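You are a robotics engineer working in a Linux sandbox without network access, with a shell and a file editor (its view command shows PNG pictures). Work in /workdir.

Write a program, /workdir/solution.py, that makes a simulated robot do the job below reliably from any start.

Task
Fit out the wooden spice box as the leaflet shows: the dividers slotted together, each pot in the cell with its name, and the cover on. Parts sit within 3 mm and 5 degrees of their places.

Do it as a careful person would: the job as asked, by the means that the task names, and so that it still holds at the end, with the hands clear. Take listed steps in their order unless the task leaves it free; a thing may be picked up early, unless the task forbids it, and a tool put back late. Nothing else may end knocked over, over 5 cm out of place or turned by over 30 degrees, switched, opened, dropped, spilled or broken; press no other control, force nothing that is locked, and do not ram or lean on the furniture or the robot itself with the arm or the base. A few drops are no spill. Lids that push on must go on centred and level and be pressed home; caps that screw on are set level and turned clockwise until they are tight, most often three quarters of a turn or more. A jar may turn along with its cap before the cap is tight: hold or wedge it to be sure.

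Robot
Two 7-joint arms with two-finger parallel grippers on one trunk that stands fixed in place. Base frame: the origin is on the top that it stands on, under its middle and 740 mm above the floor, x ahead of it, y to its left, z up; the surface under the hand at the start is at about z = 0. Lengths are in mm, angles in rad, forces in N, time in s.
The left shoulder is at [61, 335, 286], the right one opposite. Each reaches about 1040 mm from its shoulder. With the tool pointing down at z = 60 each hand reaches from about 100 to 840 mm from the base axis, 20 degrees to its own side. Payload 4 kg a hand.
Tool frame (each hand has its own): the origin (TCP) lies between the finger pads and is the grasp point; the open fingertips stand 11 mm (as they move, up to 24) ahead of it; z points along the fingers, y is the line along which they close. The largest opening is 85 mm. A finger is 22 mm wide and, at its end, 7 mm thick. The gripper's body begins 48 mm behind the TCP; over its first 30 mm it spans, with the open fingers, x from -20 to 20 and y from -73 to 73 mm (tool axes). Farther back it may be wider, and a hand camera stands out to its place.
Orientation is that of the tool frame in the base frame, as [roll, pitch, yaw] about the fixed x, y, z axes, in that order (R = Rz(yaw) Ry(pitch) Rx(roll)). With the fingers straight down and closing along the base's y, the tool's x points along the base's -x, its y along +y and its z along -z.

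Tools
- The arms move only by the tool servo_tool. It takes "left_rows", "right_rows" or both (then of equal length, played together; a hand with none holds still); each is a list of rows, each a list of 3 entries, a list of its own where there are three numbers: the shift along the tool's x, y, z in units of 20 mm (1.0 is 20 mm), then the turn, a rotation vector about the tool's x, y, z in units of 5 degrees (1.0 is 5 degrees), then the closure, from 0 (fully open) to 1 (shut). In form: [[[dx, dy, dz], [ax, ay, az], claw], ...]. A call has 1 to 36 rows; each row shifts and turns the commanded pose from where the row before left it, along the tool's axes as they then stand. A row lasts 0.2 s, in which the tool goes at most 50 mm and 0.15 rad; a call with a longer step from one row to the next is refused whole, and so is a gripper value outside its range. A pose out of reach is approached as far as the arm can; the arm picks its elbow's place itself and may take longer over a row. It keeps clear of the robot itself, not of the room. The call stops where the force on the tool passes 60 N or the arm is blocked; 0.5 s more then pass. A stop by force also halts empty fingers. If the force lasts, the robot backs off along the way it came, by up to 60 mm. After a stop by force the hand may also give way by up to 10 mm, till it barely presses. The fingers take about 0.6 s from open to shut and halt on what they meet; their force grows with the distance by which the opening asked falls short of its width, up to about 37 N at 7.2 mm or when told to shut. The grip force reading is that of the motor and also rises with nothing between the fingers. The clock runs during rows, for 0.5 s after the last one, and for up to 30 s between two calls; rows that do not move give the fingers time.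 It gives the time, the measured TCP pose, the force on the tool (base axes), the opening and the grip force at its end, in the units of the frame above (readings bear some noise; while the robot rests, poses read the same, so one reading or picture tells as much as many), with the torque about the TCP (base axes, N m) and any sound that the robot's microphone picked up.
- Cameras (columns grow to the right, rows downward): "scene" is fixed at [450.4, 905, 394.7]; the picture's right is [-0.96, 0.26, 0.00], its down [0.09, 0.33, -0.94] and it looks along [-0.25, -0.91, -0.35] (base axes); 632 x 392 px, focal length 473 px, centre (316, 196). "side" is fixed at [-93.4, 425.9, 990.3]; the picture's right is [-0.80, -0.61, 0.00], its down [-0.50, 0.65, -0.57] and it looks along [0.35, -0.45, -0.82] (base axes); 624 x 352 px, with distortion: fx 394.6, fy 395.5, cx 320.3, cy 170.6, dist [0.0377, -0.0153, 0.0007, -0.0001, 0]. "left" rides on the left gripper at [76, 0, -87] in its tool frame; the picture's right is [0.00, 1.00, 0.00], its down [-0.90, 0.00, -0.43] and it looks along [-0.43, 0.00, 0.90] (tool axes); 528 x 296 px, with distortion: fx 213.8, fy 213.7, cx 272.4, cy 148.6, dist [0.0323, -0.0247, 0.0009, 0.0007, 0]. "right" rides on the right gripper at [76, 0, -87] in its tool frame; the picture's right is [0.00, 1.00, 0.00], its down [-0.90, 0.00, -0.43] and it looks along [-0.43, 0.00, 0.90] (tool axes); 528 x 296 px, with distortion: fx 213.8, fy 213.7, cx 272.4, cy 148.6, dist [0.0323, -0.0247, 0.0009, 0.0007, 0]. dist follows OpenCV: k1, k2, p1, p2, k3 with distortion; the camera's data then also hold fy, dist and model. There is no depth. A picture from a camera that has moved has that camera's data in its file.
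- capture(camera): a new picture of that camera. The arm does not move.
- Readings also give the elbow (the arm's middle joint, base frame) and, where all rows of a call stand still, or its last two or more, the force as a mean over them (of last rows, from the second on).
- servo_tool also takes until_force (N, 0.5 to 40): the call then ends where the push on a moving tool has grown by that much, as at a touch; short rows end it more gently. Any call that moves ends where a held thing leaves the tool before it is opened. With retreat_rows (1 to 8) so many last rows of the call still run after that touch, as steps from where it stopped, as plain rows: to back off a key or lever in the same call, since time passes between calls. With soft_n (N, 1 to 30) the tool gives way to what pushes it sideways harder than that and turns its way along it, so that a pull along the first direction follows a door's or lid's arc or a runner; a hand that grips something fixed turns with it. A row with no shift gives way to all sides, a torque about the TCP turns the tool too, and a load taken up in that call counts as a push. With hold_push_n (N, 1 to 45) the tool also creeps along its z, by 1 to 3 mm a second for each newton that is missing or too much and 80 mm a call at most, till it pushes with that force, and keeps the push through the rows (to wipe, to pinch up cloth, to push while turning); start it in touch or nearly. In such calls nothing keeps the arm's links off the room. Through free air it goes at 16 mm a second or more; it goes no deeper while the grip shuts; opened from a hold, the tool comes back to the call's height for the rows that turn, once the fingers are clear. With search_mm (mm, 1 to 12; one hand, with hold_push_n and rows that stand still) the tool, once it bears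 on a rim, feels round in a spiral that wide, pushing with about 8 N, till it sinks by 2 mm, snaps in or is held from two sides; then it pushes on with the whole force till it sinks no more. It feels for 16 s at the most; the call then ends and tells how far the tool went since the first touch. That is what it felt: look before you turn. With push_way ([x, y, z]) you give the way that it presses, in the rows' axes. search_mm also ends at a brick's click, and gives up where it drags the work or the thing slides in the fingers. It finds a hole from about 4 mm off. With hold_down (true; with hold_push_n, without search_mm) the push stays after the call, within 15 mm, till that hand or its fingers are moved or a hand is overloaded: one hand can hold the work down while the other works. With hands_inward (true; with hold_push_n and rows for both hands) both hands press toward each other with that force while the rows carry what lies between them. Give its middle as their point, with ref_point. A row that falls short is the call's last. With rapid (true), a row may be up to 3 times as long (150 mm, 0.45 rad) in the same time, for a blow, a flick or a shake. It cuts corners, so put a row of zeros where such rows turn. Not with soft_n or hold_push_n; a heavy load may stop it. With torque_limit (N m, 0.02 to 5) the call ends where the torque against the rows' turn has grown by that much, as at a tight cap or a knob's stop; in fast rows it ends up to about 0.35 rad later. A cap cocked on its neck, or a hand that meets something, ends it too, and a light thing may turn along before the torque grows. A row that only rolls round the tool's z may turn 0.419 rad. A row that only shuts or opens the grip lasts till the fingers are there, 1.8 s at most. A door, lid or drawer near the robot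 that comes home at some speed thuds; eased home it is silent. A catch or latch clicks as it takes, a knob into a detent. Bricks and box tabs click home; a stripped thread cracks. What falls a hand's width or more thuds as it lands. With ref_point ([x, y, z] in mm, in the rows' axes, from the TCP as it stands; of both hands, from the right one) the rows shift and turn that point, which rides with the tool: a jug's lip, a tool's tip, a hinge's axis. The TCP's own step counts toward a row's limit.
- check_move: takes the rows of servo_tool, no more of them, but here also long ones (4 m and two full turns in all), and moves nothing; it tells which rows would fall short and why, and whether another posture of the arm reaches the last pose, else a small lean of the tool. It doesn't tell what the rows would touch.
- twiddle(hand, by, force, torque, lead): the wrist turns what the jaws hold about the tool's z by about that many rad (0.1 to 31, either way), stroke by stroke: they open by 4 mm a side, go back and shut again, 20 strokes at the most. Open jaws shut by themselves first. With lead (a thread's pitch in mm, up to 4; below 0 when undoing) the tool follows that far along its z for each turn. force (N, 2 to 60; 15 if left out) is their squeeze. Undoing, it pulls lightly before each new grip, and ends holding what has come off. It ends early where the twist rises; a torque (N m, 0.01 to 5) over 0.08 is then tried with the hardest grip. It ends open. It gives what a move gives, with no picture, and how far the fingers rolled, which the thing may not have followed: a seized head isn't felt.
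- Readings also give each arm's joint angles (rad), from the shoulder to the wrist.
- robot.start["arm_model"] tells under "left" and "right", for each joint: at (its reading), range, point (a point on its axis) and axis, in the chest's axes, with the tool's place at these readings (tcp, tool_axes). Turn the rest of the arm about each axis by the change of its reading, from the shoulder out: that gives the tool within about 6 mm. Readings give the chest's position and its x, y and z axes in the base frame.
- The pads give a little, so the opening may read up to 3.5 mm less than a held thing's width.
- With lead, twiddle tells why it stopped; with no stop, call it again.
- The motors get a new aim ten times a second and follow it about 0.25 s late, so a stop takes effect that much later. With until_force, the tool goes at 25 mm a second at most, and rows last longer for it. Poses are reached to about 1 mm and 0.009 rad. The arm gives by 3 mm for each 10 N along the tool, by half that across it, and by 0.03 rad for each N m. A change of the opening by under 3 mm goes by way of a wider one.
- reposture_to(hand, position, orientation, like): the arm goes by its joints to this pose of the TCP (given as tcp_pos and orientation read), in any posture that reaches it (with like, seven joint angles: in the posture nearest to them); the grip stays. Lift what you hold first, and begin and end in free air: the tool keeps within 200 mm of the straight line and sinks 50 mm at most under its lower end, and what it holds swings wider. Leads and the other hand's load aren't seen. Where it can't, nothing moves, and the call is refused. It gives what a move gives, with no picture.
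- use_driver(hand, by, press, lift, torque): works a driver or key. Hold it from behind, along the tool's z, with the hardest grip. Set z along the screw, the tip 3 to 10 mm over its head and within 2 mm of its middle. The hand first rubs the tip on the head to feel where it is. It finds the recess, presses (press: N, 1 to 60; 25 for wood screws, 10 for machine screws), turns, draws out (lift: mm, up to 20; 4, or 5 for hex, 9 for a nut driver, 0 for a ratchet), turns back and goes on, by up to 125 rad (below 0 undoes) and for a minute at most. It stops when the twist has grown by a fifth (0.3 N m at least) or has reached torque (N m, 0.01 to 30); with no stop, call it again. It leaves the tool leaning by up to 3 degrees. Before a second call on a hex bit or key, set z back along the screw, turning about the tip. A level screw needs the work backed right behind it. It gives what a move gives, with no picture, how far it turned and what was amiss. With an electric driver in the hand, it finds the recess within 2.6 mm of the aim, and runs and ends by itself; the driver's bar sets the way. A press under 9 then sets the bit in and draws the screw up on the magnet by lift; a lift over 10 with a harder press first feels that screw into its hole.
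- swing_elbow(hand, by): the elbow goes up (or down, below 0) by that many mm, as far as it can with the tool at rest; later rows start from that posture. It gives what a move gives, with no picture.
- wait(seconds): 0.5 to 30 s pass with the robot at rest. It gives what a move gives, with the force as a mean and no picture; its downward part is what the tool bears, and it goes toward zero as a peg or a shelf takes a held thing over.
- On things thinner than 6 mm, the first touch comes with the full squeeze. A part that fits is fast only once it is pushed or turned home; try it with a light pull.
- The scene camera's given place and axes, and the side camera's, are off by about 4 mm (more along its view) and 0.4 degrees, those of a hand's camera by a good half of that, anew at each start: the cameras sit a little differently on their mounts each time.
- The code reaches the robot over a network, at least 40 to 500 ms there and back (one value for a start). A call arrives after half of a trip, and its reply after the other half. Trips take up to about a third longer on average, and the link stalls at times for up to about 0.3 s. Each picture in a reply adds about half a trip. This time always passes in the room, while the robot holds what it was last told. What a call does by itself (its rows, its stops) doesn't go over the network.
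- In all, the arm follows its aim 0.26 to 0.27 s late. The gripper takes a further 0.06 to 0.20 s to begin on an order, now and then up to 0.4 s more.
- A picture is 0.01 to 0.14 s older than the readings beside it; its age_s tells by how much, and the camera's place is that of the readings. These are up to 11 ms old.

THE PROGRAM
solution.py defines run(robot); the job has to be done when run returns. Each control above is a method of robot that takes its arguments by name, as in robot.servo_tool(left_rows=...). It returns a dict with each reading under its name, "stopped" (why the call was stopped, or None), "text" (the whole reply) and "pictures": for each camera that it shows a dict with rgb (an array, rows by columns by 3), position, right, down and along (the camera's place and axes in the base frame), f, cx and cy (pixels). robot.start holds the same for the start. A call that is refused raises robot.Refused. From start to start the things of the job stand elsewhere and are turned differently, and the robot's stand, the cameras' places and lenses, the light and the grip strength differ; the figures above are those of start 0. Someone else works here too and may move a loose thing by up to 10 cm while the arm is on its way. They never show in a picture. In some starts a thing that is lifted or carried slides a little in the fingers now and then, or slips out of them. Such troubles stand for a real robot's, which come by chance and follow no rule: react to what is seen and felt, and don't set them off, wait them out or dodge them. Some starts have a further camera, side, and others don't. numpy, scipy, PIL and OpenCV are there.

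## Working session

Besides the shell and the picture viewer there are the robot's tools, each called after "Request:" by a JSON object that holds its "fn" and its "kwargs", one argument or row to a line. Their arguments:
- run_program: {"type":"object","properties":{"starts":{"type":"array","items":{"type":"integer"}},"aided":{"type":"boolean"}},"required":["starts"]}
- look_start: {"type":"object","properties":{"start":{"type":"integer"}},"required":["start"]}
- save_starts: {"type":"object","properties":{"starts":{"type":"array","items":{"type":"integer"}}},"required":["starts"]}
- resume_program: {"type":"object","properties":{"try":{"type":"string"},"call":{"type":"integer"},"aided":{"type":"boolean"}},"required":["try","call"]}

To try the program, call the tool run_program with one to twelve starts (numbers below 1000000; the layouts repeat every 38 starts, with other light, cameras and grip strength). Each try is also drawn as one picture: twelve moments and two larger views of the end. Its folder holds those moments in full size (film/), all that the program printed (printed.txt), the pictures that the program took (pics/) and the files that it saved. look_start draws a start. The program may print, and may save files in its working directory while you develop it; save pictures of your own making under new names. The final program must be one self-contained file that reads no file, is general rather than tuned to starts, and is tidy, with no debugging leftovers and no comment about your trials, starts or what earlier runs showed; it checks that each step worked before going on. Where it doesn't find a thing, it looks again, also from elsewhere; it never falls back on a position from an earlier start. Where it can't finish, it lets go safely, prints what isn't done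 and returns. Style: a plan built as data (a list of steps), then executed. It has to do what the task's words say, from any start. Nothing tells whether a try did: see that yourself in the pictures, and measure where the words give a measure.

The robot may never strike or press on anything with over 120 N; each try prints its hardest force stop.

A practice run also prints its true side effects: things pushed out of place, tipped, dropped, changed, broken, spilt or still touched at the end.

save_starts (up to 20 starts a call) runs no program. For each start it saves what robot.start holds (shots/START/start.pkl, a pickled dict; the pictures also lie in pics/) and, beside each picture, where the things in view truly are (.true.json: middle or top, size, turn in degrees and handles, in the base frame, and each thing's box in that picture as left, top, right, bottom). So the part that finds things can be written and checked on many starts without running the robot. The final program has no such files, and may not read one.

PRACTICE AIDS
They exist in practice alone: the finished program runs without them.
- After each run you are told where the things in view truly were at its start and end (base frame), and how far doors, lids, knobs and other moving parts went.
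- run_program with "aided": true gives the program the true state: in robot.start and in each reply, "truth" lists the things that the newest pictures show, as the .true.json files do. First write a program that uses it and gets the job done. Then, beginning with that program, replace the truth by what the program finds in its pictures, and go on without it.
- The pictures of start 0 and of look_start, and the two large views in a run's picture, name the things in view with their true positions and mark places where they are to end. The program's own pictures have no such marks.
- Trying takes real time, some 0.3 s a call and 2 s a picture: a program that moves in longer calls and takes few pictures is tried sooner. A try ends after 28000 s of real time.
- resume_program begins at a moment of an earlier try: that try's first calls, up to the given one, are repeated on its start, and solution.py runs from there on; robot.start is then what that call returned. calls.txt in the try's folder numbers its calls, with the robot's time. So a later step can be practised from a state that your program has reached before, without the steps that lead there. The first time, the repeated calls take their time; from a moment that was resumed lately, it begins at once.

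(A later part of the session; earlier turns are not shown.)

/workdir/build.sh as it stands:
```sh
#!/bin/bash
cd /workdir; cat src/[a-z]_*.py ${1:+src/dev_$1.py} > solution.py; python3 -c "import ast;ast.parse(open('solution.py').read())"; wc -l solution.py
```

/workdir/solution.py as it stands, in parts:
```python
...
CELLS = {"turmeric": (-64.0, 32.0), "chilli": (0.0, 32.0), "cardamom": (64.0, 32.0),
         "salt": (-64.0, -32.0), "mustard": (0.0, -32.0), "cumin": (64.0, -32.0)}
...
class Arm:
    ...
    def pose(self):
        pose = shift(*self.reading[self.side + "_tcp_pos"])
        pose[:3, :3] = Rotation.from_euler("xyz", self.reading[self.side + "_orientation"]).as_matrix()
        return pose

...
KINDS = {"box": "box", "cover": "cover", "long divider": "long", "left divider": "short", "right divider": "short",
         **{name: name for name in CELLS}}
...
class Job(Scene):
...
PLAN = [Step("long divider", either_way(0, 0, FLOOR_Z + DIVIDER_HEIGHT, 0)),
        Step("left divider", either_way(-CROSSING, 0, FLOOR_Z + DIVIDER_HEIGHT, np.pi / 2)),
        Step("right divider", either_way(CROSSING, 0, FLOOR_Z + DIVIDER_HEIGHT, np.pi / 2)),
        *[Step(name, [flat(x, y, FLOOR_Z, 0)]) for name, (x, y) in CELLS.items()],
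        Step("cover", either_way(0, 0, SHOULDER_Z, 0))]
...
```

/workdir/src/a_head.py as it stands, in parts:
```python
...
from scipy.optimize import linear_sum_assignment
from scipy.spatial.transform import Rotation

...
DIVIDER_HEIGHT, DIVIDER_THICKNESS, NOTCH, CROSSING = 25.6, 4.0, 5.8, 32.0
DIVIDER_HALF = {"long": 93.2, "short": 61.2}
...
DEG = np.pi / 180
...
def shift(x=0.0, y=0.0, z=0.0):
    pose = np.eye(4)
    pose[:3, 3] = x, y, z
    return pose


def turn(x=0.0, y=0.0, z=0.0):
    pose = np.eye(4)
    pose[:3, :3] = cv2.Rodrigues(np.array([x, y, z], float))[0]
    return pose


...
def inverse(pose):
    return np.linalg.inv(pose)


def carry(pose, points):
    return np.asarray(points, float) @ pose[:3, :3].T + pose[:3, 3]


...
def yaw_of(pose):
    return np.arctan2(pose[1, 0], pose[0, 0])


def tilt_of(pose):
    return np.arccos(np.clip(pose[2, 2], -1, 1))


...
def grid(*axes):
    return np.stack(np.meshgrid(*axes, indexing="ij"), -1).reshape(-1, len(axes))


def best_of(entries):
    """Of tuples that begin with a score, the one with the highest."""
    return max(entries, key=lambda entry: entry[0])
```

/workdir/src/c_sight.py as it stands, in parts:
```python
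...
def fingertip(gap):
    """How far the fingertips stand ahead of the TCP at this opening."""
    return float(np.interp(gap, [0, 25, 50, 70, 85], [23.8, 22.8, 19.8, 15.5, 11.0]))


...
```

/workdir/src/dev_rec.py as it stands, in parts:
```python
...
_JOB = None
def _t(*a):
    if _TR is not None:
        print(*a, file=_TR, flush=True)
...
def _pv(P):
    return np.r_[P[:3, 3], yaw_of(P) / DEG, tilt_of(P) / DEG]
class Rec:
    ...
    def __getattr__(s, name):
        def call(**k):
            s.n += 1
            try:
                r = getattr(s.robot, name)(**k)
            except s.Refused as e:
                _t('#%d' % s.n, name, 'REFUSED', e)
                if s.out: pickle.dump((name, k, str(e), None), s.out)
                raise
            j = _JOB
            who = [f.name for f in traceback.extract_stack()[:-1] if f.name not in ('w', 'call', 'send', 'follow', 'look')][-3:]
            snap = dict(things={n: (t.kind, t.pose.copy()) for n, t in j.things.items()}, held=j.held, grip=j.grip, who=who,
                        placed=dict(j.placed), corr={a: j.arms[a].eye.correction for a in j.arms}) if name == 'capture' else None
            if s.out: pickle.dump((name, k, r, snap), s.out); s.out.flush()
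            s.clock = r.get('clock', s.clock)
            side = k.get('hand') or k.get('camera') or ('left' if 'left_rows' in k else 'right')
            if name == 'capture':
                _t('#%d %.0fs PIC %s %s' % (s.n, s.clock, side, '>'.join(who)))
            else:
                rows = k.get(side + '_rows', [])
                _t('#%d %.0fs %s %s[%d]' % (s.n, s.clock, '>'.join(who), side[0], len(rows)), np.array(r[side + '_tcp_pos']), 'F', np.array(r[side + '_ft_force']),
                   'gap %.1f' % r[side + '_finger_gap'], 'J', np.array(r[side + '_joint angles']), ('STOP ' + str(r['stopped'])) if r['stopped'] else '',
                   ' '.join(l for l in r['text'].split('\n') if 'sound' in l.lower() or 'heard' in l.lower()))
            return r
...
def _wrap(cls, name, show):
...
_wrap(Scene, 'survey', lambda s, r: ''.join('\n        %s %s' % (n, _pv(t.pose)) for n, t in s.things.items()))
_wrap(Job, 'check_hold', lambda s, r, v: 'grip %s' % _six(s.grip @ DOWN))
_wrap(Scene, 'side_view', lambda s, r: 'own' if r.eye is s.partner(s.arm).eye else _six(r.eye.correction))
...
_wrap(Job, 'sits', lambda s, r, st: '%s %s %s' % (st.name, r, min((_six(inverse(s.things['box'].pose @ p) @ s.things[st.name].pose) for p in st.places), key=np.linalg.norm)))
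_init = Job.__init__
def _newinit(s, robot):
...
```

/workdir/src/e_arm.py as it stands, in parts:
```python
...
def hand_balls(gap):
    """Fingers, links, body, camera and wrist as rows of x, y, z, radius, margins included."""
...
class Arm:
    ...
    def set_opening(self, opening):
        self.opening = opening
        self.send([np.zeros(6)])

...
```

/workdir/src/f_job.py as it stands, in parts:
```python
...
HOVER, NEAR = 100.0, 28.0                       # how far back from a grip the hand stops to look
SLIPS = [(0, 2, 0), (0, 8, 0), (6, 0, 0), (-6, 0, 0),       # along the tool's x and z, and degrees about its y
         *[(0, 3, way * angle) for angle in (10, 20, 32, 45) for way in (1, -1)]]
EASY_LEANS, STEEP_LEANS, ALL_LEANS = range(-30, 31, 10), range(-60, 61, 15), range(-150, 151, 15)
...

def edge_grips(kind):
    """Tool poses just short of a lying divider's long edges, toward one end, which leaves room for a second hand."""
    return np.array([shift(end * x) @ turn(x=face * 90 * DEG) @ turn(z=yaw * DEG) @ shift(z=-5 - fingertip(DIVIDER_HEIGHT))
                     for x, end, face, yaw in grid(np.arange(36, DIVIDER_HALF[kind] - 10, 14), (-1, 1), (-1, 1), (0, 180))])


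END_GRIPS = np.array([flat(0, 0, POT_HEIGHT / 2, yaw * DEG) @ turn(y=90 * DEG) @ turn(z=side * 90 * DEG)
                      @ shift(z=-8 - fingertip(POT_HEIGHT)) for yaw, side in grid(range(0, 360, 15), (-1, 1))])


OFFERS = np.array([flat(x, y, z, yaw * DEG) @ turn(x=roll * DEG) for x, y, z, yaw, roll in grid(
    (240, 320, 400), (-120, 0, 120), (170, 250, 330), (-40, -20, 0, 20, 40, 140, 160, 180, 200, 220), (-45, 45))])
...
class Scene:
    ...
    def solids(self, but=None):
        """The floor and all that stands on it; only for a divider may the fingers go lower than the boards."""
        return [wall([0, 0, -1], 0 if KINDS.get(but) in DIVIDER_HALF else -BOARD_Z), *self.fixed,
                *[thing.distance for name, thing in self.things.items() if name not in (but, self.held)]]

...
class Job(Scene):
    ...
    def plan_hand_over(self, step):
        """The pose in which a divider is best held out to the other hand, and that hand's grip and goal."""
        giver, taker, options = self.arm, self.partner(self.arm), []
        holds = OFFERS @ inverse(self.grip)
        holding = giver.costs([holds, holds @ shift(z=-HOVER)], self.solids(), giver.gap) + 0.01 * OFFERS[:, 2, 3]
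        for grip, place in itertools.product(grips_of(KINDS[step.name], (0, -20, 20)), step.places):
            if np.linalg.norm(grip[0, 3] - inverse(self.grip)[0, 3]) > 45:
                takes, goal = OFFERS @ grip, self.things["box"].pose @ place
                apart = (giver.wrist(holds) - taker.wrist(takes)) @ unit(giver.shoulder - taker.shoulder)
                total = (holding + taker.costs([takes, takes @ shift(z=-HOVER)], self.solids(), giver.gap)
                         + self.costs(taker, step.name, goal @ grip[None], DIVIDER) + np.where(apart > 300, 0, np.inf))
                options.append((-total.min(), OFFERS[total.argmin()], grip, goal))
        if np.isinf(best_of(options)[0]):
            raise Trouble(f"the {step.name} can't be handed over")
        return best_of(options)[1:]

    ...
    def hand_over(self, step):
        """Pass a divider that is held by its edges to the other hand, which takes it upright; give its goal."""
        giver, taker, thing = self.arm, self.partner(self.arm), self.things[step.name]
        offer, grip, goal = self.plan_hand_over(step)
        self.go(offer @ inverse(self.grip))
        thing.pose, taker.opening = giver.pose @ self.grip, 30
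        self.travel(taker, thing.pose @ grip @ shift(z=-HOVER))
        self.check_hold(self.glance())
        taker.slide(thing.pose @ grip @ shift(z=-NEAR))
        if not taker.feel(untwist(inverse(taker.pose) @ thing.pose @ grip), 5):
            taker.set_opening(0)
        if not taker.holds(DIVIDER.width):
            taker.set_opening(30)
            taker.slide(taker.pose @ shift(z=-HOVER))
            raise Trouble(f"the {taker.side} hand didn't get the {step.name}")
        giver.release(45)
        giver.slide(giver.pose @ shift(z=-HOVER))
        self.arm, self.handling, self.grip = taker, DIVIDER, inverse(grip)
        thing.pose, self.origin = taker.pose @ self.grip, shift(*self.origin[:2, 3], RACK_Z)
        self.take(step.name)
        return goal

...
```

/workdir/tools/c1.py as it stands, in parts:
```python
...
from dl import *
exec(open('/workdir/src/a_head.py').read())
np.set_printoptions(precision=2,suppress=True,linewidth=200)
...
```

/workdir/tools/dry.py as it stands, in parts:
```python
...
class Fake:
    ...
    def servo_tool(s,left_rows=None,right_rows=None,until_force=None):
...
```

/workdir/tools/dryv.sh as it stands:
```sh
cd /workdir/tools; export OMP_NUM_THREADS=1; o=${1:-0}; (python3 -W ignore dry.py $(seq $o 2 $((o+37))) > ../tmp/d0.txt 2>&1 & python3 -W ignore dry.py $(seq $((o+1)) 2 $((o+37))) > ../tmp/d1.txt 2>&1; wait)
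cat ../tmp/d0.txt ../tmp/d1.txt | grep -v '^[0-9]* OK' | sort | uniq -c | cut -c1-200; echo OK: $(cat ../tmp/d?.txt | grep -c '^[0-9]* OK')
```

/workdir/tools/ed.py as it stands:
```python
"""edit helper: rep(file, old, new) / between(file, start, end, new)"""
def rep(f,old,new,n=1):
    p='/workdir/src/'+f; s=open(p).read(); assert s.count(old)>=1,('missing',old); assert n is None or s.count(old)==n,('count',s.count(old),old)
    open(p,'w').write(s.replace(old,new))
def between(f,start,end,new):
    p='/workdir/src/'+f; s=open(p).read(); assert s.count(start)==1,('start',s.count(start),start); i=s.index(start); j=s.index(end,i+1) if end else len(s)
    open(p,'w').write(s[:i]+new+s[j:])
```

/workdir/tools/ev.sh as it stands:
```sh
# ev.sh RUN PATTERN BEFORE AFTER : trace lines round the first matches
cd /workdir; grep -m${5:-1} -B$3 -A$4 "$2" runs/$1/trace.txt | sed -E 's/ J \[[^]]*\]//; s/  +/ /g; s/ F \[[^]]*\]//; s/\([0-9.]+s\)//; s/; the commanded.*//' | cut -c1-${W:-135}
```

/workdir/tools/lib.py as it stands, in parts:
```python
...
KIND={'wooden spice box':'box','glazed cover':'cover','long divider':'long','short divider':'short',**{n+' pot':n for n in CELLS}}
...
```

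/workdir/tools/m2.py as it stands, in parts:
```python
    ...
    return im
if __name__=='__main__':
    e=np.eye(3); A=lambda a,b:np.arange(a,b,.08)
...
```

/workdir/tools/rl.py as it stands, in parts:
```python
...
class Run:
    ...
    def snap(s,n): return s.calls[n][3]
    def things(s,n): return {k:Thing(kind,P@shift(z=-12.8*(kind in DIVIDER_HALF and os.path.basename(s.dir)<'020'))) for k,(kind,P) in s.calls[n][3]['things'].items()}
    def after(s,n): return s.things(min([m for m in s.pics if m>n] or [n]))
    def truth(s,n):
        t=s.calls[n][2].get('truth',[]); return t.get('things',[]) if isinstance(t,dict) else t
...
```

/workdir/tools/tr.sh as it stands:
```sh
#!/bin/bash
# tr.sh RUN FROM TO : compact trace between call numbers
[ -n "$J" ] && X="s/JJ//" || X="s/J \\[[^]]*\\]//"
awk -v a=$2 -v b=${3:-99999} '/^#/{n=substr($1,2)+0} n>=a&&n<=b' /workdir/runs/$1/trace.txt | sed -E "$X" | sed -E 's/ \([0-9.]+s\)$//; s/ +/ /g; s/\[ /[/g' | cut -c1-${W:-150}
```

```bash
cd /workdir/tools; LIE=1 bash dryv.sh; cat ../tmp/d?.txt | grep  '\*' | sed 's/([^)]*)//g' | cut -c1-200
```

```text
      3    seek left divider [ 322.72  287.82    2.   -103.1    90.  ] [(0, 0), (11, 68), (18, 21)]
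      3    seek left divider [169.96 120.68   2.   -14.03  90.  ] [(0, 0), (9, 69), (10, 89), (18, 14)]
      3    seek left divider [184.66  30.08  -1.   -71.52  90.  ] [(0, -2), (11, 23), (18, 18)]
      3    seek left divider [204.86 -11.65   2.    92.38  90.  ] [(0, 0), (11, 52), (18, 12)]
      3    seek left divider [217.95 390.33   2.    16.82  90.  ] [(0, 0), (3, 55), (11, 53)]
      3    seek left divider [283.7   86.12   2.   -77.51  90.  ] [(0, 0), (9, 70), (18, 18)]
      3    seek left divider [300.21 348.67   2.    -7.18  90.  ] [(0, 0), (11, 60), (18, 89)]
      3    seek long divider [211.1  376.31   2.   156.28  90.  ] [(0, 0), (3, 42), (10, 55), (11, 75), (18, 30)]
      3    seek long divider [299.86 -66.97   2.   -54.09  90.  ] [(0, 0), (9, 44), (18, 16)]
      3    seek long divider [303.84  23.21   2.     1.02  90.  ] [(0, 0), (9, 36), (18, 12)]
      3    seek long divider [350.39  91.8    2.    97.98  90.  ] [(0, 0), (9, 23), (15, 80), (18, 16)]
      3    seek long divider [359.92 164.63   2.    14.35  90.  ] [(0, 0), (8, 70), (11, 79), (18, 14)]
      3    seek right divider [ 246.43 -108.27    2.    178.67   90.  ] [(0, 0), (9, 81), (18, 13)]
      3    seek right divider [283.59 -66.16   2.   118.04  90.  ] [(0, 0), (14, 89), (18, 31)]
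      1 12 FAIL  | 83s 39 calls 15 pics cpu 6
      1 13 FAIL long:r>l@[340, 10, 180](279,0.71,0.70) | 173s 73 calls 26 pics cpu 6
      1 14 FAIL long:r>l@[420, -110, 180](279,0.67,0.70) | 172s 73 calls 26 pics cpu 6
      1 15 FAIL  | 81s 39 calls 15 pics cpu 5
      1 19 FAIL  | 85s 39 calls 15 pics cpu 4
      1 20 FAIL long:r>l@[340, -100, 190](219,0.65,0.54) left:l>r@[260, -120, 260](279,0.63,0.70) | 252s 102 calls 33 pics cpu 8
      1 21 FAIL long:l>r@[420, 110, 180](279,0.69,0.70) | 167s 72 calls 26 pics cpu 6
      1 30 FAIL long:r>l@[420, -110, 270](279,0.64,0.70) left:r*(279,0.70,0.70) left:r*(279,0.70,0.70) left:r*(279,0.70,0.70) left:r*(279,0.70,0.70) left:r*(279,0.70,0.70) left:r*(279,0.70,0.70) left:
      1 32 FAIL long:r>l@[380, 10, 180](279,0.71,0.70) | 197s 75 calls 26 pics cpu 6
      1 33 FAIL long:r>l@[340, -120, 350](279,0.69,0.70) left:r>l@[220, -120, 260](279,0.71,0.70) | 263s 105 calls 33 pics cpu 6
      1 37 FAIL  | 79s 39 calls 15 pics cpu 3
      1 5 FAIL  | 84s 39 calls 15 pics cpu 5
      1 8 FAIL long:r>l@[340, -120, 350](279,0.71,0.70) | 193s 76 calls 26 pics cpu 7
      1 9 FAIL long:l>r@[420, 110, 180](279,0.70,0.70) | 166s 72 calls 26 pics cpu 7
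     60 no hand can move the left divider
     50 no hand can move the long divider
     20 no hand can move the right divider
     10 the left divider can't be handed over
      1 the right arm has no clear way
OK: 24
30 FAIL long:r>l@[420, -110, 270] left:r* left:r* left:r* left:r* left:r* left:r* left:r* left:r* left:r* left:r* | 549s 214 calls 66 pics cpu 18
17 OK long:l>r@[420, -10, 180] left:r* left:r>l@[380, 130, 180] righ:l>r@[380, -130, 180] | 342s 127 calls 44 pics cpu 35
```

```bash
cd /workdir/tools; cat > /tmp/e4.py <<'EOF'
import sys; sys.path.insert(0,'/workdir/tools')
from ed import *
F='f_job.py'
between(F,'def edge_grips','END_GRIPS','''def edge_grips(kind):
    """Tool poses just short of a lying divider's long edges, toward one end, which leaves room for a second hand."""
    choices = grid(np.arange(36, DIVIDER_HALF[kind] - 5, 10), (-1, 1), (-1, 1), (0, np.pi), np.array(EASY_LEANS) * DEG)
    return np.array([shift(end * x) @ turn(x=face * 90 * DEG) @ turn(z=yaw) @ shift(z=-5) @ turn(y=lean)
                     @ shift(11 * np.sign(lean), 0, -fingertip(DIVIDER_HEIGHT)) @ shift(-11 * np.sign(lean))
                     @ shift(z=-11 * abs(np.tan(lean))) for x, end, face, yaw, lean in choices])


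''')
rep(F,'''                     @ shift(11 * np.sign(lean), 0, -fingertip(DIVIDER_HEIGHT)) @ shift(-11 * np.sign(lean))
                     @ shift(z=-11 * abs(np.tan(lean))) for''','''                     @ shift(z=-fingertip(DIVIDER_HEIGHT) - 11 * abs(np.tan(lean))) for''')
rep(F,'''            if np.linalg.norm(grip[0, 3] - inverse(self.grip)[0, 3]) > 45:
''','''            if (cdist(own[:, :3], carry(self.grip @ grip, other[:, :3])) - own[:, 3:] - other[:, 3]).min() > 10:
''')
rep(F,'''        holds = OFFERS @ inverse(self.grip)
''','''        holds, own, other = OFFERS @ inverse(self.grip), hand_balls(giver.gap), hand_balls(TAKING)
''')
rep(F,'''        if np.isinf(best_of(options)[0]):''','''        if np.isinf(best_of(options or [(-np.inf,)])[0]):''')
rep(F,'giver.pose @ self.grip, 30','giver.pose @ self.grip, TAKING')
rep(F,'taker.set_opening(30)','taker.set_opening(TAKING)')
rep(F,'self.solids(), giver.gap)\n                         +','self.solids(), TAKING)\n                         +')
rep(F,'''SLIPS = [''','''TAKING = 28.0                                   # the opening with which a hand takes a divider from the other
SLIPS = [''')
rep('a_head.py','from scipy.spatial.transform','from scipy.spatial.distance import cdist\nfrom scipy.spatial.transform')
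EOF
python3 /tmp/e4.py; LIE=1 bash dryv.sh | cut -c1-150 | sed 's/([0-9]*,0[^)]*)//g'; cat ../tmp/d?.txt | grep  '\*' | sed 's/([^)]*)//g' | cut -c1-200
```

```text
      3    seek right divider [ 246.43 -108.27    2.    178.67   90.  ] [(0, 0), (9, 81), (18, 13)]
      3    seek right divider [283.59 -66.16   2.   118.04  90.  ] [(0, 0), (14, 89), (18, 31)]
      1 20 FAIL long:r>l@[340, -100, 190] left:l>r@[260, -120, 260] | 253s 102 calls 33 pics cpu 10
      1 33 FAIL long:r>l@[340, -120, 350] left:r>l@[220, -120, 260] | 263s 105 calls 33 pics cpu 8
     20 no hand can move the right divider
OK: 36
```

```bash
cd /workdir; python3 - <<'EOF'
s=open('src/dev_rec.py').read()
s=s.replace("_wrap(Job, 'check_hold'","_wrap(Scene, 'search', lambda s, r, n, p: '%s at %s %s %s' % (n, p, r, _pv(s.things[n].pose)))\n_wrap(Job, 'hand_over', lambda s, r, st: 'done')\n_wrap(Job, 'check_hold'")
s=s.replace("not in ('w', 'call', 'send', 'follow', 'look')","not in ('w', 'call', 'send', 'follow', 'look', 'dsend', 'attempt')")
s=s.replace("_init = Job.__init__","_print = print\ndef print(*a, **k):\n    _print(*a, **k)\n    if 'file' not in k and _TR is not sys.stdout: _t('>>>', *a)\n_init = Job.__init__")
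open('src/dev_rec.py','w').write(s)
open('src/dev_drop.txt','w').write('''
_DROPS = None; _ARMED = None
_approach = Job.approach
def approach(s, place):
    global _DROPS, _ARMED
    if _DROPS is None:
        rng = np.random.default_rng(int(abs(s.robot.start['left_tcp_pos'][0]) * 1000 + abs(s.things['box'].pose[0, 3])) + SALT)
        _DROPS = {n: rng.uniform(0.1, 1.15) for n in KINDS if rng.uniform() < (PDIV if 'div' in n else PPOT if n in CELLS else PCOV)}
    _ARMED = _DROPS.pop(s.held, None)
    return _approach(s, place)
Job.approach = approach
_send = Arm.send
def dsend(a, steps, **o):
    global _ARMED
    if _ARMED is None or not a.width or len(steps) < 3: return _send(a, steps, **o)
    if _ARMED > 1:
        _ARMED = (_ARMED - 1) * 6; return _send(a, steps, **o)
    k = int(_ARMED * len(steps)); _ARMED = None; w, a.width = a.width, None
    rows = a.rows(steps[:k]); a.opening = w + 14; rows += a.rows((list(steps[k:]) + [np.zeros(6)] * 3)[:3]); a.opening = 0
    a.robot.servo_tool(**{a.side + '_rows': rows[:36]}); a.width = w
    print('TEST DROP', _JOB.held)
    return _send(a, [np.zeros(6)] * 5)
Arm.send = dsend
''')
open('build.sh','w').write('''#!/bin/bash
# build.sh [rec [PDIV PPOT PCOV SALT [LAST]]]
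cd /workdir; cat src/[a-z]_*.py ${1:+src/dev_$1.py} > solution.py
[ -n "$2" ] && { echo "PDIV, PPOT, PCOV, SALT = $2, $3, $4, $5"; cat src/dev_drop.txt; echo "PLAN = PLAN[:${6:-99}]"; } >> solution.py
python3 -c "import ast;ast.parse(open('solution.py').read())"; wc -l solution.py
''')
EOF
cp -r src hist/v6; ./build.sh rec 0.5 0.35 0.5 0
```

```text
2093 solution.py
```

Request:
{"fn": "run_program", "kwargs": {
  "starts": [2,7,11],
  "aided": true
}}

```text
start 2: the program ran to its end; ended at 1308 s after 518 calls; force stops 0; side effects: none; picture: runs/020_start2/film.png
truly, at the start (base frame, mm): wooden spice box middle [335.0, -130.0, 19.0], turned -90.0 degrees; long divider middle [421.0, 348.0, 25.0], turned -89.0 degrees; short divider middle [373.0, 347.0, 25.0], turned -89.0 degrees; short divider middle [469.0, 349.0, 25.0], turned -89.0 degrees; turmeric pot middle [490.0, -409.0, 36.0], turned -96.0 degrees; chilli pot middle [373.0, -552.0, 24.0], turned 74.0 degrees; cardamom pot middle [478.0, -328.0, 36.0], turned -145.0 degrees; salt pot middle [281.0, -334.0, 24.0], turned -12.0 degrees; mustard pot middle [509.0, -549.0, 24.0], turned 2.0 degrees; cumin pot middle [372.0, -344.0, 36.0], turned 31.0 degrees; glazed cover middle [263.0, 116.0, 37.0], turned -162.0 degrees; spice box leaflet middle [638.0, -19.0, 133.0], turned -89.0 degrees; jar board middle [415.0, -400.0, 6.0], turned -90.0 degrees; divider board middle [423.0, 228.0, 11.0], turned -89.0 degrees
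truly, at the end (base frame, mm): wooden spice box middle [335.0, -138.0, 19.0], turned -89.0 degrees; long divider middle [335.0, -138.0, 21.0], turned -89.0 degrees; short divider middle [336.0, -170.0, 21.0], turned 1.0 degrees; short divider middle [335.0, -107.0, 21.0], turned -179.0 degrees; turmeric pot middle [366.0, -74.0, 32.0], turned -90.0 degrees; chilli pot middle [368.0, -140.0, 32.0], turned -90.0 degrees; cardamom pot middle [368.0, -201.0, 32.0], turned -89.0 degrees; salt pot middle [303.0, -75.0, 32.0], turned -90.0 degrees; mustard pot middle [304.0, -138.0, 32.0], turned -89.0 degrees; cumin pot middle [305.0, -203.0, 32.0], turned -89.0 degrees; glazed cover middle [335.0, -138.0, 61.0], turned 91.0 degrees; jar board middle [415.0, -400.0, 6.0], turned -90.0 degrees
TEST DROP long divider
the long divider is not between the fingers
The long divider is in its place.
The left divider is in its place.
TEST DROP right divider
the right divider is not between the fingers
The right divider is in its place.
TEST DROP turmeric
the turmeric is not between the fingers
no steady grip on the turmeric was found
no steady grip on the turmeric was found
the right arm fell short
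The turmeric is in its place.
TEST DROP chilli
the chilli is not between the fingers
The chilli is in its place.
TEST DROP cardamom
the cardamom is not between the fingers
The cardamom is in its place.
TEST DROP salt
the salt is not between the fingers
The salt is in its place.
The mustard is in its place.
The cumin is in its place.
The turmeric is in its place.
The chilli is in its place.
The cardamom is in its place.
The salt is in its place.
The mustard is in its place.
The cumin is in its place.
The cover is in its place.
clock 1308 calls 518 cpu 388

start 7: the program ran to its end; ended at 986 s after 499 calls; force stops 0; side effects: none; picture: runs/020_start7/film.png
truly, at the start (base frame, mm): wooden spice box middle [386.0, -131.0, 19.0], turned 153.0 degrees; long divider middle [415.0, 350.0, 25.0], turned -90.0 degrees; short divider middle [367.0, 350.0, 25.0], turned -90.0 degrees; short divider middle [463.0, 350.0, 25.0], turned -90.0 degrees; turmeric pot middle [468.0, -306.0, 36.0], turned -143.0 degrees; chilli pot middle [558.0, -342.0, 24.0], turned -123.0 degrees; cardamom pot middle [289.0, -346.0, 24.0], turned 105.0 degrees; salt pot middle [371.0, -515.0, 36.0], turned 132.0 degrees; mustard pot middle [496.0, -570.0, 24.0], turned -174.0 degrees; cumin pot middle [418.0, -382.0, 36.0], turned -179.0 degrees; glazed cover middle [285.0, 98.0, 38.0], turned 0.0 degrees; divider board middle [415.0, 230.0, 11.0], turned -90.0 degrees; spice box leaflet middle [645.0, -53.0, 133.0], turned -90.0 degrees; jar board middle [415.0, -400.0, 6.0], turned -90.0 degrees
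truly, at the end (base frame, mm): wooden spice box middle [386.0, -131.0, 19.0], turned 153.0 degrees; long divider middle [386.0, -131.0, 21.0], turned 154.0 degrees; short divider middle [415.0, -145.0, 21.0], turned 63.0 degrees; short divider middle [357.0, -117.0, 21.0], turned -117.0 degrees; turmeric pot middle [428.0, -189.0, 32.0], turned 154.0 degrees; chilli pot middle [371.0, -161.0, 32.0], turned 154.0 degrees; cardamom pot middle [314.0, -130.0, 32.0], turned 154.0 degrees; salt pot middle [458.0, -130.0, 32.0], turned 154.0 degrees; mustard pot middle [400.0, -103.0, 32.0], turned 153.0 degrees; cumin pot middle [342.0, -73.0, 32.0], turned 153.0 degrees; glazed cover middle [387.0, -131.0, 61.0], turned -27.0 degrees; jar board middle [415.0, -400.0, 6.0], turned -90.0 degrees
The long divider is in its place.
TEST DROP left divider
the left divider is not between the fingers
the left divider is not between the fingers
the left divider is not between the fingers
the left divider is not between the fingers
the left divider is not between the fingers
the left divider is not between the fingers
the left divider is not between the fingers
The left divider is in its place.
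TEST DROP right divider
the right divider is not between the fingers
The right divider is in its place.
The turmeric is in its place.
The chilli is in its place.
The cardamom is in its place.
The salt is in its place.
The mustard is in its place.
The cumin is in its place.
The turmeric is in its place.
The chilli is in its place.
The cardamom is in its place.
The salt is in its place.
The mustard is in its place.
The cumin is in its place.
TEST DROP cover
the cover is not between the fingers
The cover is in its place.
clock 986 calls 499 cpu 264

start 11: the program ran to its end; ended at 1038 s after 437 calls; force stops 0; side effects: none; picture: runs/020_start11/film.png
truly, at the start (base frame, mm): wooden spice box middle [373.0, -121.0, 19.0], turned -7.0 degrees; long divider middle [415.0, 342.0, 25.0], turned -93.0 degrees; short divider middle [367.0, 344.0, 25.0], turned -93.0 degrees; short divider middle [463.0, 339.0, 25.0], turned -93.0 degrees; turmeric pot middle [407.0, -580.0, 24.0], turned -135.0 degrees; chilli pot middle [286.0, -385.0, 24.0], turned 8.0 degrees; cardamom pot middle [501.0, -504.0, 36.0], turned -80.0 degrees; salt pot middle [281.0, -489.0, 24.0], turned 11.0 degrees; mustard pot middle [470.0, -428.0, 36.0], turned 65.0 degrees; cumin pot middle [237.0, -296.0, 24.0], turned -16.0 degrees; glazed cover middle [305.0, 108.0, 39.0], turned 70.0 degrees; spice box leaflet middle [645.0, -67.0, 133.0], turned -89.0 degrees; jar board middle [431.0, -394.0, 6.0], turned -90.0 degrees; divider board middle [409.0, 222.0, 11.0], turned -93.0 degrees
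truly, at the end (base frame, mm): wooden spice box middle [300.0, -138.0, 19.0], turned -8.0 degrees; long divider middle [300.0, -138.0, 21.0], turned 173.0 degrees; short divider middle [332.0, -142.0, 21.0], turned 82.0 degrees; short divider middle [269.0, -134.0, 21.0], turned 82.0 degrees; turmeric pot middle [241.0, -99.0, 32.0], turned -7.0 degrees; chilli pot middle [304.0, -107.0, 32.0], turned -8.0 degrees; cardamom pot middle [367.0, -116.0, 32.0], turned -8.0 degrees; salt pot middle [231.0, -161.0, 32.0], turned -7.0 degrees; mustard pot middle [297.0, -170.0, 32.0], turned -7.0 degrees; cumin pot middle [361.0, -179.0, 32.0], turned -7.0 degrees; glazed cover middle [301.0, -138.0, 61.0], turned -8.0 degrees
the box has moved
TEST DROP long divider
the long divider is not between the fingers
The long divider is in its place.
The left divider is in its place.
The right divider is in its place.
TEST DROP turmeric
the turmeric is not between the fingers
The turmeric is in its place.
The chilli is in its place.
The cardamom is in its place.
TEST DROP salt
the salt is not between the fingers
The salt is in its place.
TEST DROP mustard
the mustard is not between the fingers
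The mustard is in its place.
The cumin is in its place.
The turmeric is in its place.
The chilli is in its place.
The cardamom is in its place.
The salt is in its place.
The mustard is in its place.
The cumin is in its place.
TEST DROP cover
the cover is not between the fingers
The cover is in its place.
clock 1038 calls 437 cpu 278
```

```bash
cd /workdir; cat > tools/sk.py <<'EOF'
"""sk.py RUN... : every search against the truth"""
from rl import *
NAME={v:k for k,v in KIND.items()}
def searches(R):
    ns=[n for n in R.pics if 'search' in R.snap(n)['who']]
    return [ns[i:i+3] for i in range(0,len(ns)-2,3)]
if __name__=='__main__':
  for name in sys.argv[1:]:
    R=Run(name); lines=[l for l in open(R.dir+'/trace.txt') if l.startswith('    search')]
    for g,l in zip(searches(R),lines):
        k=l[11:l.index(' at ')]; t=R.after(g[-1])[k]; c=[x for n in g[::-1] for x in R.truth(n) if x['name']==NAME[t.kind]]
        mid=t.middle if k!='cover' else carry(t.pose,[0,0,29.5])
        q=min(c,key=lambda x:np.linalg.norm(mid-x['centre'])) if c else None; b=R.things(g[0])['box']
        print(name,g,k,'True' in l,'true',q and (q['centre'],q['yaw'],q.get('tilt')),'err',q and (mid-q['centre']).round(1),'yaw %.0f tilt %.0f'%(yaw_of(t.pose)/DEG,tilt_of(t.pose)/DEG),'inbox',carry(inverse(b.pose),mid)[:2].round(),l[l.rindex('('):].strip())
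EOF
cd tools; python3 sk.py 020_start2 020_start7 020_start11; cd ..; bash tools/ev.sh 020_start7 "TEST DROP left" 0 62
```

```text
020_start2 [62, 64, 66] long divider True true ([335.0, -134.0, 36.0], -90.0, 9) err [-0.3  0.6 -0.2] yaw 90 tilt 9 inbox [ 4. -0.] (15.7s)
020_start2 [133, 135, 137] right divider True true ([335.0, -162.0, 21.0], 0.0, 0) err [-0.6 -2.5 -0.4] yaw 0 tilt 12 inbox [34. -1.] (14.9s)
020_start2 [187, 189, 191] turmeric True true ([476.0, -208.0, 25.0], -86.0, 90) err [-0.1  0.6 -0.5] yaw 4 tilt 90 inbox [ 71. 141.] (27.6s)
020_start2 [229, 231, 233] turmeric True true ([223.0, 300.0, 25.0], -105.0, 90) err [ 0.4 -0.2 -0.5] yaw -15 tilt 90 inbox [-439. -106.] (24.2s)
020_start2 [297, 299, 301] turmeric True true ([606.0, -418.0, 24.0], 1.0, 0) err [-0.1  0.  -0.2] yaw 1 tilt 0 inbox [283. 268.] (24.1s)
020_start2 [334, 336, 338] chilli True true ([360.0, -201.0, 41.0], -61.0, 50) err [-0.3  0.9  0.3] yaw -62 tilt 50 inbox [63. 24.] (33.0s)
020_start2 [374, 376, 378] cardamom True true ([364.0, -201.0, 41.0], -111.0, 45) err [0.2 1.  0.6] yaw -111 tilt 46 inbox [63. 29.] (32.5s)
020_start2 [410, 412, 414] salt True true ([287.0, -283.0, 24.0], -28.0, 0) err [-0.3  0.8 -0.2] yaw -28 tilt 0 inbox [143. -51.] (27.2s)
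020_start7 [98, 100, 102] left divider True true ([439.0, 132.0, 14.0], -104.0, 90) err [-0.8  0.6  0.6] yaw 76 tilt 79 inbox [  69. -260.] (9.2s)
020_start7 [115, 117, 119] left divider True true ([437.0, 132.0, 14.0], -102.0, 90) err [-1.2  0.8  0.2] yaw 78 tilt 86 inbox [  72. -259.] (9.4s)
020_start7 [132, 134, 136] left divider True true ([430.0, 134.0, 14.0], -105.0, 90) err [-0.3  0.6  0.3] yaw 75 tilt 85 inbox [  78. -258.] (12.9s)
020_start7 [149, 151, 153] left divider True true ([423.0, 136.0, 14.0], -101.0, 90) err [-1.1  0.3  0.3] yaw 79 tilt 85 inbox [  86. -256.] (11.8s)
020_start7 [166, 168, 170] left divider True true ([419.0, 136.0, 14.0], -98.0, 90) err [-0.8  0.4  0.1] yaw 82 tilt 78 inbox [  89. -254.] (13.7s)
020_start7 [185, 187, 189] left divider True true ([415.0, 136.0, 14.0], -96.0, 90) err [-0.4  0.4  0.4] yaw 84 tilt 77 inbox [  92. -252.] (10.0s)
020_start7 [202, 204, 206] left divider True true ([412.0, 136.0, 14.0], -93.0, 90) err [-1.1 -0.   1. ] yaw 87 tilt 88 inbox [  95. -250.] (10.7s)
020_start7 [266, 268, 270] right divider True true ([404.0, 31.0, 14.0], -92.0, 90) err [-0.6  0.4  0.4] yaw 88 tilt 91 inbox [  56. -153.] (10.4s)
020_start7 [469, 471, 473] cover True true ([284.0, 90.0, 38.0], 0.0, 4) err [-0.2  0.2  0.2] yaw -180 tilt 5 inbox [ 190. -152.] (20.6s)
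020_start11 [82, 84, 86] long divider True true ([347.0, 56.0, 50.0], -173.0, 90) err [-0.9 -1.2  3.1] yaw 7 tilt 90 inbox [ 21. 198.] (12.5s)
020_start11 [211, 213, 215] turmeric True true ([294.0, -258.0, 24.0], -51.0, 0) err [-1.3 -0.2 -0.2] yaw -52 tilt 0 inbox [   8. -119.] (26.5s)
020_start11 [291, 293, 295] salt True true ([266.0, -259.0, 24.0], -3.0, 0) err [-1.3  0.2 -0.2] yaw -4 tilt 0 inbox [ -19. -124.] (33.3s)
020_start11 [334, 336, 338] mustard True true ([414.0, -348.0, 36.0], 39.0, 0) err [-0.8 -0.1 -0.2] yaw 39 tilt 0 inbox [ 140. -193.] (31.3s)
020_start11 [411, 413, 415] cover True true ([286.0, -72.0, 62.0], 9.0, 24) err [-1.1 -0.3  0.6] yaw 9 tilt 23 inbox [-23.  64.] (37.1s)
>>> TEST DROP left divider
#94 191s go>travel>go l[5] [391.8 36.5 126.4] gap 0.0 
>>> the left divider is not between the fingers
#95 192s carry_out>recover>step l[1] [391.8 36.5 126.3] gap 14.8 
#96 194s carry_out>recover>step l[7] [391.8 36.5 126.3] gap 14.8 
#97 196s go>travel>go l[3] [387.4 9.5 154.9] gap 14.8 
#98 196s PIC left seek>search>look_at
#99 199s go>travel>go l[10] [431. 23.8 151.9] gap 14.8 
#100 199s PIC left seek>search>look_at
#101 202s go>travel>go l[10] [438.5 67.9 153.8] gap 14.8 
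#102 202s PIC left seek>search>look_at
 search left divider at [395.7 53.3] True [438.2 132.6 14.6 76.1 79.1] 
 plan left divider left tool [456.8 186.3 40.7] lean 11 
#103 213s go>travel>go l[10] [475.2 185.1 139.5] gap 33.8 
#104 213s PIC left put>pick_up>hover
 refine left divider 0.92 [437.6 132.2 14.6 75.8 79.1] 
 refine left divider 0.94 [437.6 132.2 14.6 75.8 79.1] 
 locate left divider [437.6 132.2 14.6 75.8 79.1] 
 plan left divider left tool [456.5 185.7 40.7] lean 11 
#105 216s put>pick_up>slide l[5] [461. 185.2 68.4] gap 33.8 
#106 216s PIC left carry_out>put>pick_up
 refine left divider 0.85 [437.8 131.6 14.6 75.8 79.1] 
#107 219s put>pick_up>feel l[9] [457.5 184.4 39.4] gap 33.8 
#108 219s PIC left carry_out>put>pick_up
 refine left divider 0.81 [438.2 131.8 14.6 75.8 79.1] 
#109 220s put>pick_up>straddle l[12] [457.4 184.2 39. ] gap 33.8 STOP stopped in row 4 (left hand): the force on the tool changed by as
#110 221s put>pick_up>straddle l[2] [457.2 184.4 40. ] gap 33.8 
#111 222s pick_up>take>set_opening l[1] [457.3 184.4 40.3] gap 0.0 
>>> the left divider is not between the fingers
#112 224s carry_out>recover>step l[1] [457. 184.4 39.8] gap 33.7 
#113 226s carry_out>recover>step l[7] [457.3 184.6 99.6] gap 33.7 
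#114 228s go>travel>go l[7] [474.8 159.1 153.4] gap 33.7 
#115 228s PIC left seek>search>look_at
#116 231s go>travel>go l[10] [480.2 115.8 153. ] gap 33.7 
#117 231s PIC left seek>search>look_at
#118 234s go>travel>go l[12] [431.4 86.8 152.6] gap 33.7 
#119 234s PIC left seek>search>look_at
 search left divider at [438.6 131. ] True [435.8 132.8 14.2 78. 86.3] 
 plan left divider left tool [430.1 97.3 42. ] lean 4 
#120 245s go>travel>go l[3] [436.9 96.1 141.4] gap 33.7 
#121 245s PIC left put>pick_up>hover
 refine left divider 0.97 [435.8 132.6 14.2 78.1 86.3] 
 refine left divider 0.97 [435.8 132.6 14.2 78.1 86.3] 
 locate left divider [435.8 132.6 14.2 78.1 86.3] 
 plan left divider left tool [430.2 97.1 42. ] lean 4 
#122 248s put>pick_up>slide l[5] [431.5 96.6 70.2] gap 33.7 
#123 248s PIC left carry_out>put>pick_up
 refine left divider 0.94 [435.9 132.7 14.2 78. 86.3] 
#124 250s put>pick_up>feel l[8] [430.7 97.7 43.5] gap 33.7 
#125 250s PIC left carry_out>put>pick_up
 refine left divider 0.90 [435.8 132.9 14.2 78. 86.3] 
#126 253s put>pick_up>straddle l[12] [429.9 98. 36.6] gap 33.7 STOP stopped in row 9 (left hand): the force on the tool changed by as m
#127 254s put>pick_up>straddle l[2] [429.8 97.8 37.5] gap 33.7 
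#128 255s pick_up>take>set_opening l[1] [431.4 97.1 39.8] gap 0.1 
>>> the left divider is not between the fingers
#129 256s carry_out>recover>step l[1] [431.2 97.3 39.7] gap 33.9 
#130 258s carry_out>recover>step l[7] [430.1 97.4 97.2] gap 33.9 
#131 260s go>travel>go l[4] [427.7 88.7 154. ] gap 33.9 
#132 260s PIC left seek>search>look_at
#133 263s go>travel>go l[12] [482.3 116.8 151.5] gap 33.9 
#134 263s PIC left seek>search>look_at
#135 266s go>travel>go l[10] [471.9 161.3 154. ] gap 33.9 
#136 266s PIC left seek>search>look_at
```

```bash
cd /workdir; grep -h "straddle\|take>set_op\|plan .*divider" runs/020_start7/trace.txt runs/020_start11/trace.txt | sed -E 's/ J \[[^]]*\]//; s/  +/ /g; s/\(left hand.*//; s/\(right hand.*//' | cut -c1-130 | grep -B1 -A2 "straddle" | grep -v "^--" | tail -32; bash tools/tr.sh 020_start7 213 240; 
```

```text
#143 288s put>pick_up>straddle l[12] [448.7 186.5 36.9] F [-0.2 -0.8 0.9] gap 33.9 STOP stopped in row 8 
#144 290s put>pick_up>straddle l[2] [447.7 186.3 37.8] F [ 0.3 -0.4 -0.6] gap 33.9 
#145 290s pick_up>take>set_opening l[1] [449.2 186. 39.5] F [ 1.5 -0.8 2.6] gap 0.0 
 plan left divider left tool [431.1 171.4 41.7] lean 5 (0.3s)
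 plan left divider left tool [431.3 171.4 41.7] lean 5 (0.4s)
#160 323s put>pick_up>straddle l[12] [432.5 173.2 37.2] F [-1.2 -1.1 0.8] gap 33.4 STOP stopped in row 8 
#161 324s put>pick_up>straddle l[2] [433.5 172.3 38. ] F [-1.2 -0.2 0.4] gap 33.9 
#162 325s pick_up>take>set_opening l[1] [434.7 172. 39.8] F [ 2.2 -0.3 3.3] gap 0.1 
 plan left divider left tool [431.6 191.1 41.2] lean 12 (0.3s)
 plan left divider left tool [430.8 189.8 41.2] lean 12 (0.2s)
#179 360s put>pick_up>straddle l[12] [431.9 189.9 39.2] F [0.1 0. 0.2] gap 34.0 STOP stopped in row 6 
#180 361s put>pick_up>straddle l[2] [431.5 189.7 39.9] F [-0.6 -0.3 0.5] gap 34.0 
#181 363s pick_up>take>set_opening l[1] [431.4 189.7 40. ] F [0.5 0.1 1.3] gap 0.0 
 plan left divider left tool [425.7 181.5 41.6] lean 13 (0.2s)
 plan left divider left tool [425.1 181.6 41.6] lean 13 (0.3s)
#196 393s put>pick_up>straddle l[12] [424.6 182.4 39.5] F [-0.2 -0.7 0.1] gap 34.1 STOP stopped in row 6 
#197 394s put>pick_up>straddle l[2] [424.7 182.2 40.5] F [0.6 0.9 0.4] gap 34.1 
#198 395s pick_up>take>set_opening l[1] [424.6 182.2 40.4] F [ 0.8 -0.1 0.2] gap 0.0 
 plan left divider left tool [414.5 192.1 42.2] lean 2 (0.3s)
 plan left divider left tool [414.3 193.3 42.2] lean 2 (0.2s)
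#213 427s put>pick_up>straddle l[12] [414.2 192.3 35.8] F [0.5 0.3 0.3] gap 33.9 STOP stopped in row 9 
#214 428s put>pick_up>straddle l[2] [414.2 192.1 37. ] F [-0.2 -0.4 -0.7] gap 33.9 
#215 429s pick_up>take>set_opening l[1] [414.2 192.1 36.9] F [0.4 0.3 0.2] gap 26.2 
#226 450s hand_over>take>set_opening r[1] [420.8 -12.1 182.7] F [0.7 0.2 0. ] gap 4.2 
 plan right divider left tool [402.1 -14.4 42.3] lean 1 (0.3s)
#277 562s put>pick_up>straddle l[12] [401.8 -15.2 32.1] F [ 0.3 0.3 -0.3] gap 33.8 
#278 563s pick_up>take>set_opening l[1] [401.9 -15.2 32. ] F [ 0.6 -0.4 0.8] gap 25.7 
#292 595s hand_over>take>set_opening r[1] [418.8 -10.5 186.4] F [ 0.2 0.2 -0.8] gap 4.0 
 plan long divider left tool [436.3 66.3 85.5] lean 3 (0.6s)
#95 248s put>pick_up>straddle l[12] [430.4 64.6 74.2] F [-0.3 -0.1 0.2] gap 33.8 
#96 249s pick_up>take>set_opening l[1] [430.3 64.9 74.3] F [-0.6 -0.2 -0.6] gap 25.9 
#107 271s hand_over>take>set_opening r[1] [418.9 103. 180.8] F [-1.1 -0.1 0.3] gap 4.2 
#213 427s put>pick_up>straddle l[12] [414.2 192.3 35.8] F [0.5 0.3 0.3] gap 33.9 STOP stopped in row 9 (left hand): the force on the tool changed by a
#214 428s put>pick_up>straddle l[2] [414.2 192.1 37. ] F [-0.2 -0.4 -0.7] gap 33.9 
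#215 429s pick_up>take>set_opening l[1] [414.2 192.1 36.9] F [0.4 0.3 0.2] gap 26.2 
#216 431s put>pick_up>step l[5] [413.6 190.8 67.8] F [-0.1 0. 0.5] gap 26.2 
#217 436s go>travel>go l[20] [346.1 17.5 184. ] F [-0.6 0.5 -0.5] gap 26.2 
#218 440s hand_over>travel>go r[15] [422. -84.5 252.6] F [0.2 -0.2 0.1] gap 28.1 
#219 440s PIC left put>hand_over>glance
#220 440s PIC right hand_over>check_hold>side_view
 side_view [0.4 -0.4 -2.8 -0.1 -0. -0.1]
 check_hold grip [-57.3 -0. 23.6 -1.3 -127. -126.9]
#221 442s put>hand_over>slide r[5] [420. -34.9 201.3] F [0.1 0. 0.4] gap 28.1 
#222 445s put>hand_over>feel r[9] [420.9 -12.2 182.7] F [0.3 0.4 -0.1] gap 28.1 
#223 446s put>hand_over>set_opening r[1] [420.9 -12.3 182.6] F [-0.7 -0.9 -0.5] gap 4.3 
#224 448s hand_over>release>set_opening l[1] [346.1 17.8 184.3] F [-1.4 0.9 -0.5] gap 45.2 
#225 449s put>hand_over>slide l[6] [344.9 88.2 255.1] F [0.5 -0.2 -0.9] gap 45.2 
#226 450s hand_over>take>set_opening r[1] [420.8 -12.1 182.7] F [0.7 0.2 0. ] gap 4.2 
 hand_over done
#227 458s park>travel>go l[34] [320.4 75.9 255.2] F [-1. -1. 0.1] gap 45.2 
#228 465s park>travel>go l[32] [438.6 -45.4 699.9] F [0.3 0.8 -0.8] gap 45.2 
#229 469s go>travel>go r[15] [421.5 -128.1 132.8] F [0.5 0.4 0.2] gap 4.2 
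#230 469s PIC right approach>approach>glance
 refine box 0.85 [385.6 -130.5 0. 153.5 0. ]
 locate box [385.6 -130.5 0. 153.5 0. ]
#231 476s post_watcher>travel>go l[23] [332. -8.6 173.2] F [0. -0.1 0.1] gap 45.2 
#232 476s PIC left approach>check_hold>side_view
 side_view [1.4 -2.1 -1.1 -0.1 0.2 -0. ]
 check_hold grip [-18.2 -0. 20.5 -0. 0.1 -0.2]
#233 478s approach>approach>slide r[4] [422.5 -128. 97.6] F [-0.2 -0.3 -0.1] gap 4.2 
#234 481s set_in>approach>approach r[11] [422.1 -128.7 75. ] F [-0.2 -0.1 0.5] gap 4.2 
#235 481s PIC right set_in>line_up>glance
 refine box 0.88 [385.5 -130.6 0. 153.5 0. ]
#236 481s PIC left line_up>check_hold>side_view
 side_view [1.1 -1.9 -1.3 -0.1 0.1 -0. ]
 check_hold grip [-18.1 -0.1 20.4 -0. 0.1 -0.1]
#237 483s set_in>line_up>step r[2] [422.6 -129.7 73.8] F [0.4 0.2 -0.3] gap 4.2 
#238 483s PIC right set_in>line_up>glance
 refine box 0.89 [385.6 -130.6 0. 153.5 0. ]
#239 483s PIC left line_up>check_hold>side_view
 side_view [1.1 -1.9 -1.3 -0.1 0.2 -0. ]
 check_hold grip [-17.9 -0. 20.1 0. 0.2 -0.2]
 line_up height 32.6 err [-0.1 0.4 32.6 0. 0.2 -0.1]
#240 485s set_in>lower>step r[3] [422.6 -129.7 73.9] F [0.1 0.3 0.4] gap 4.2 
```

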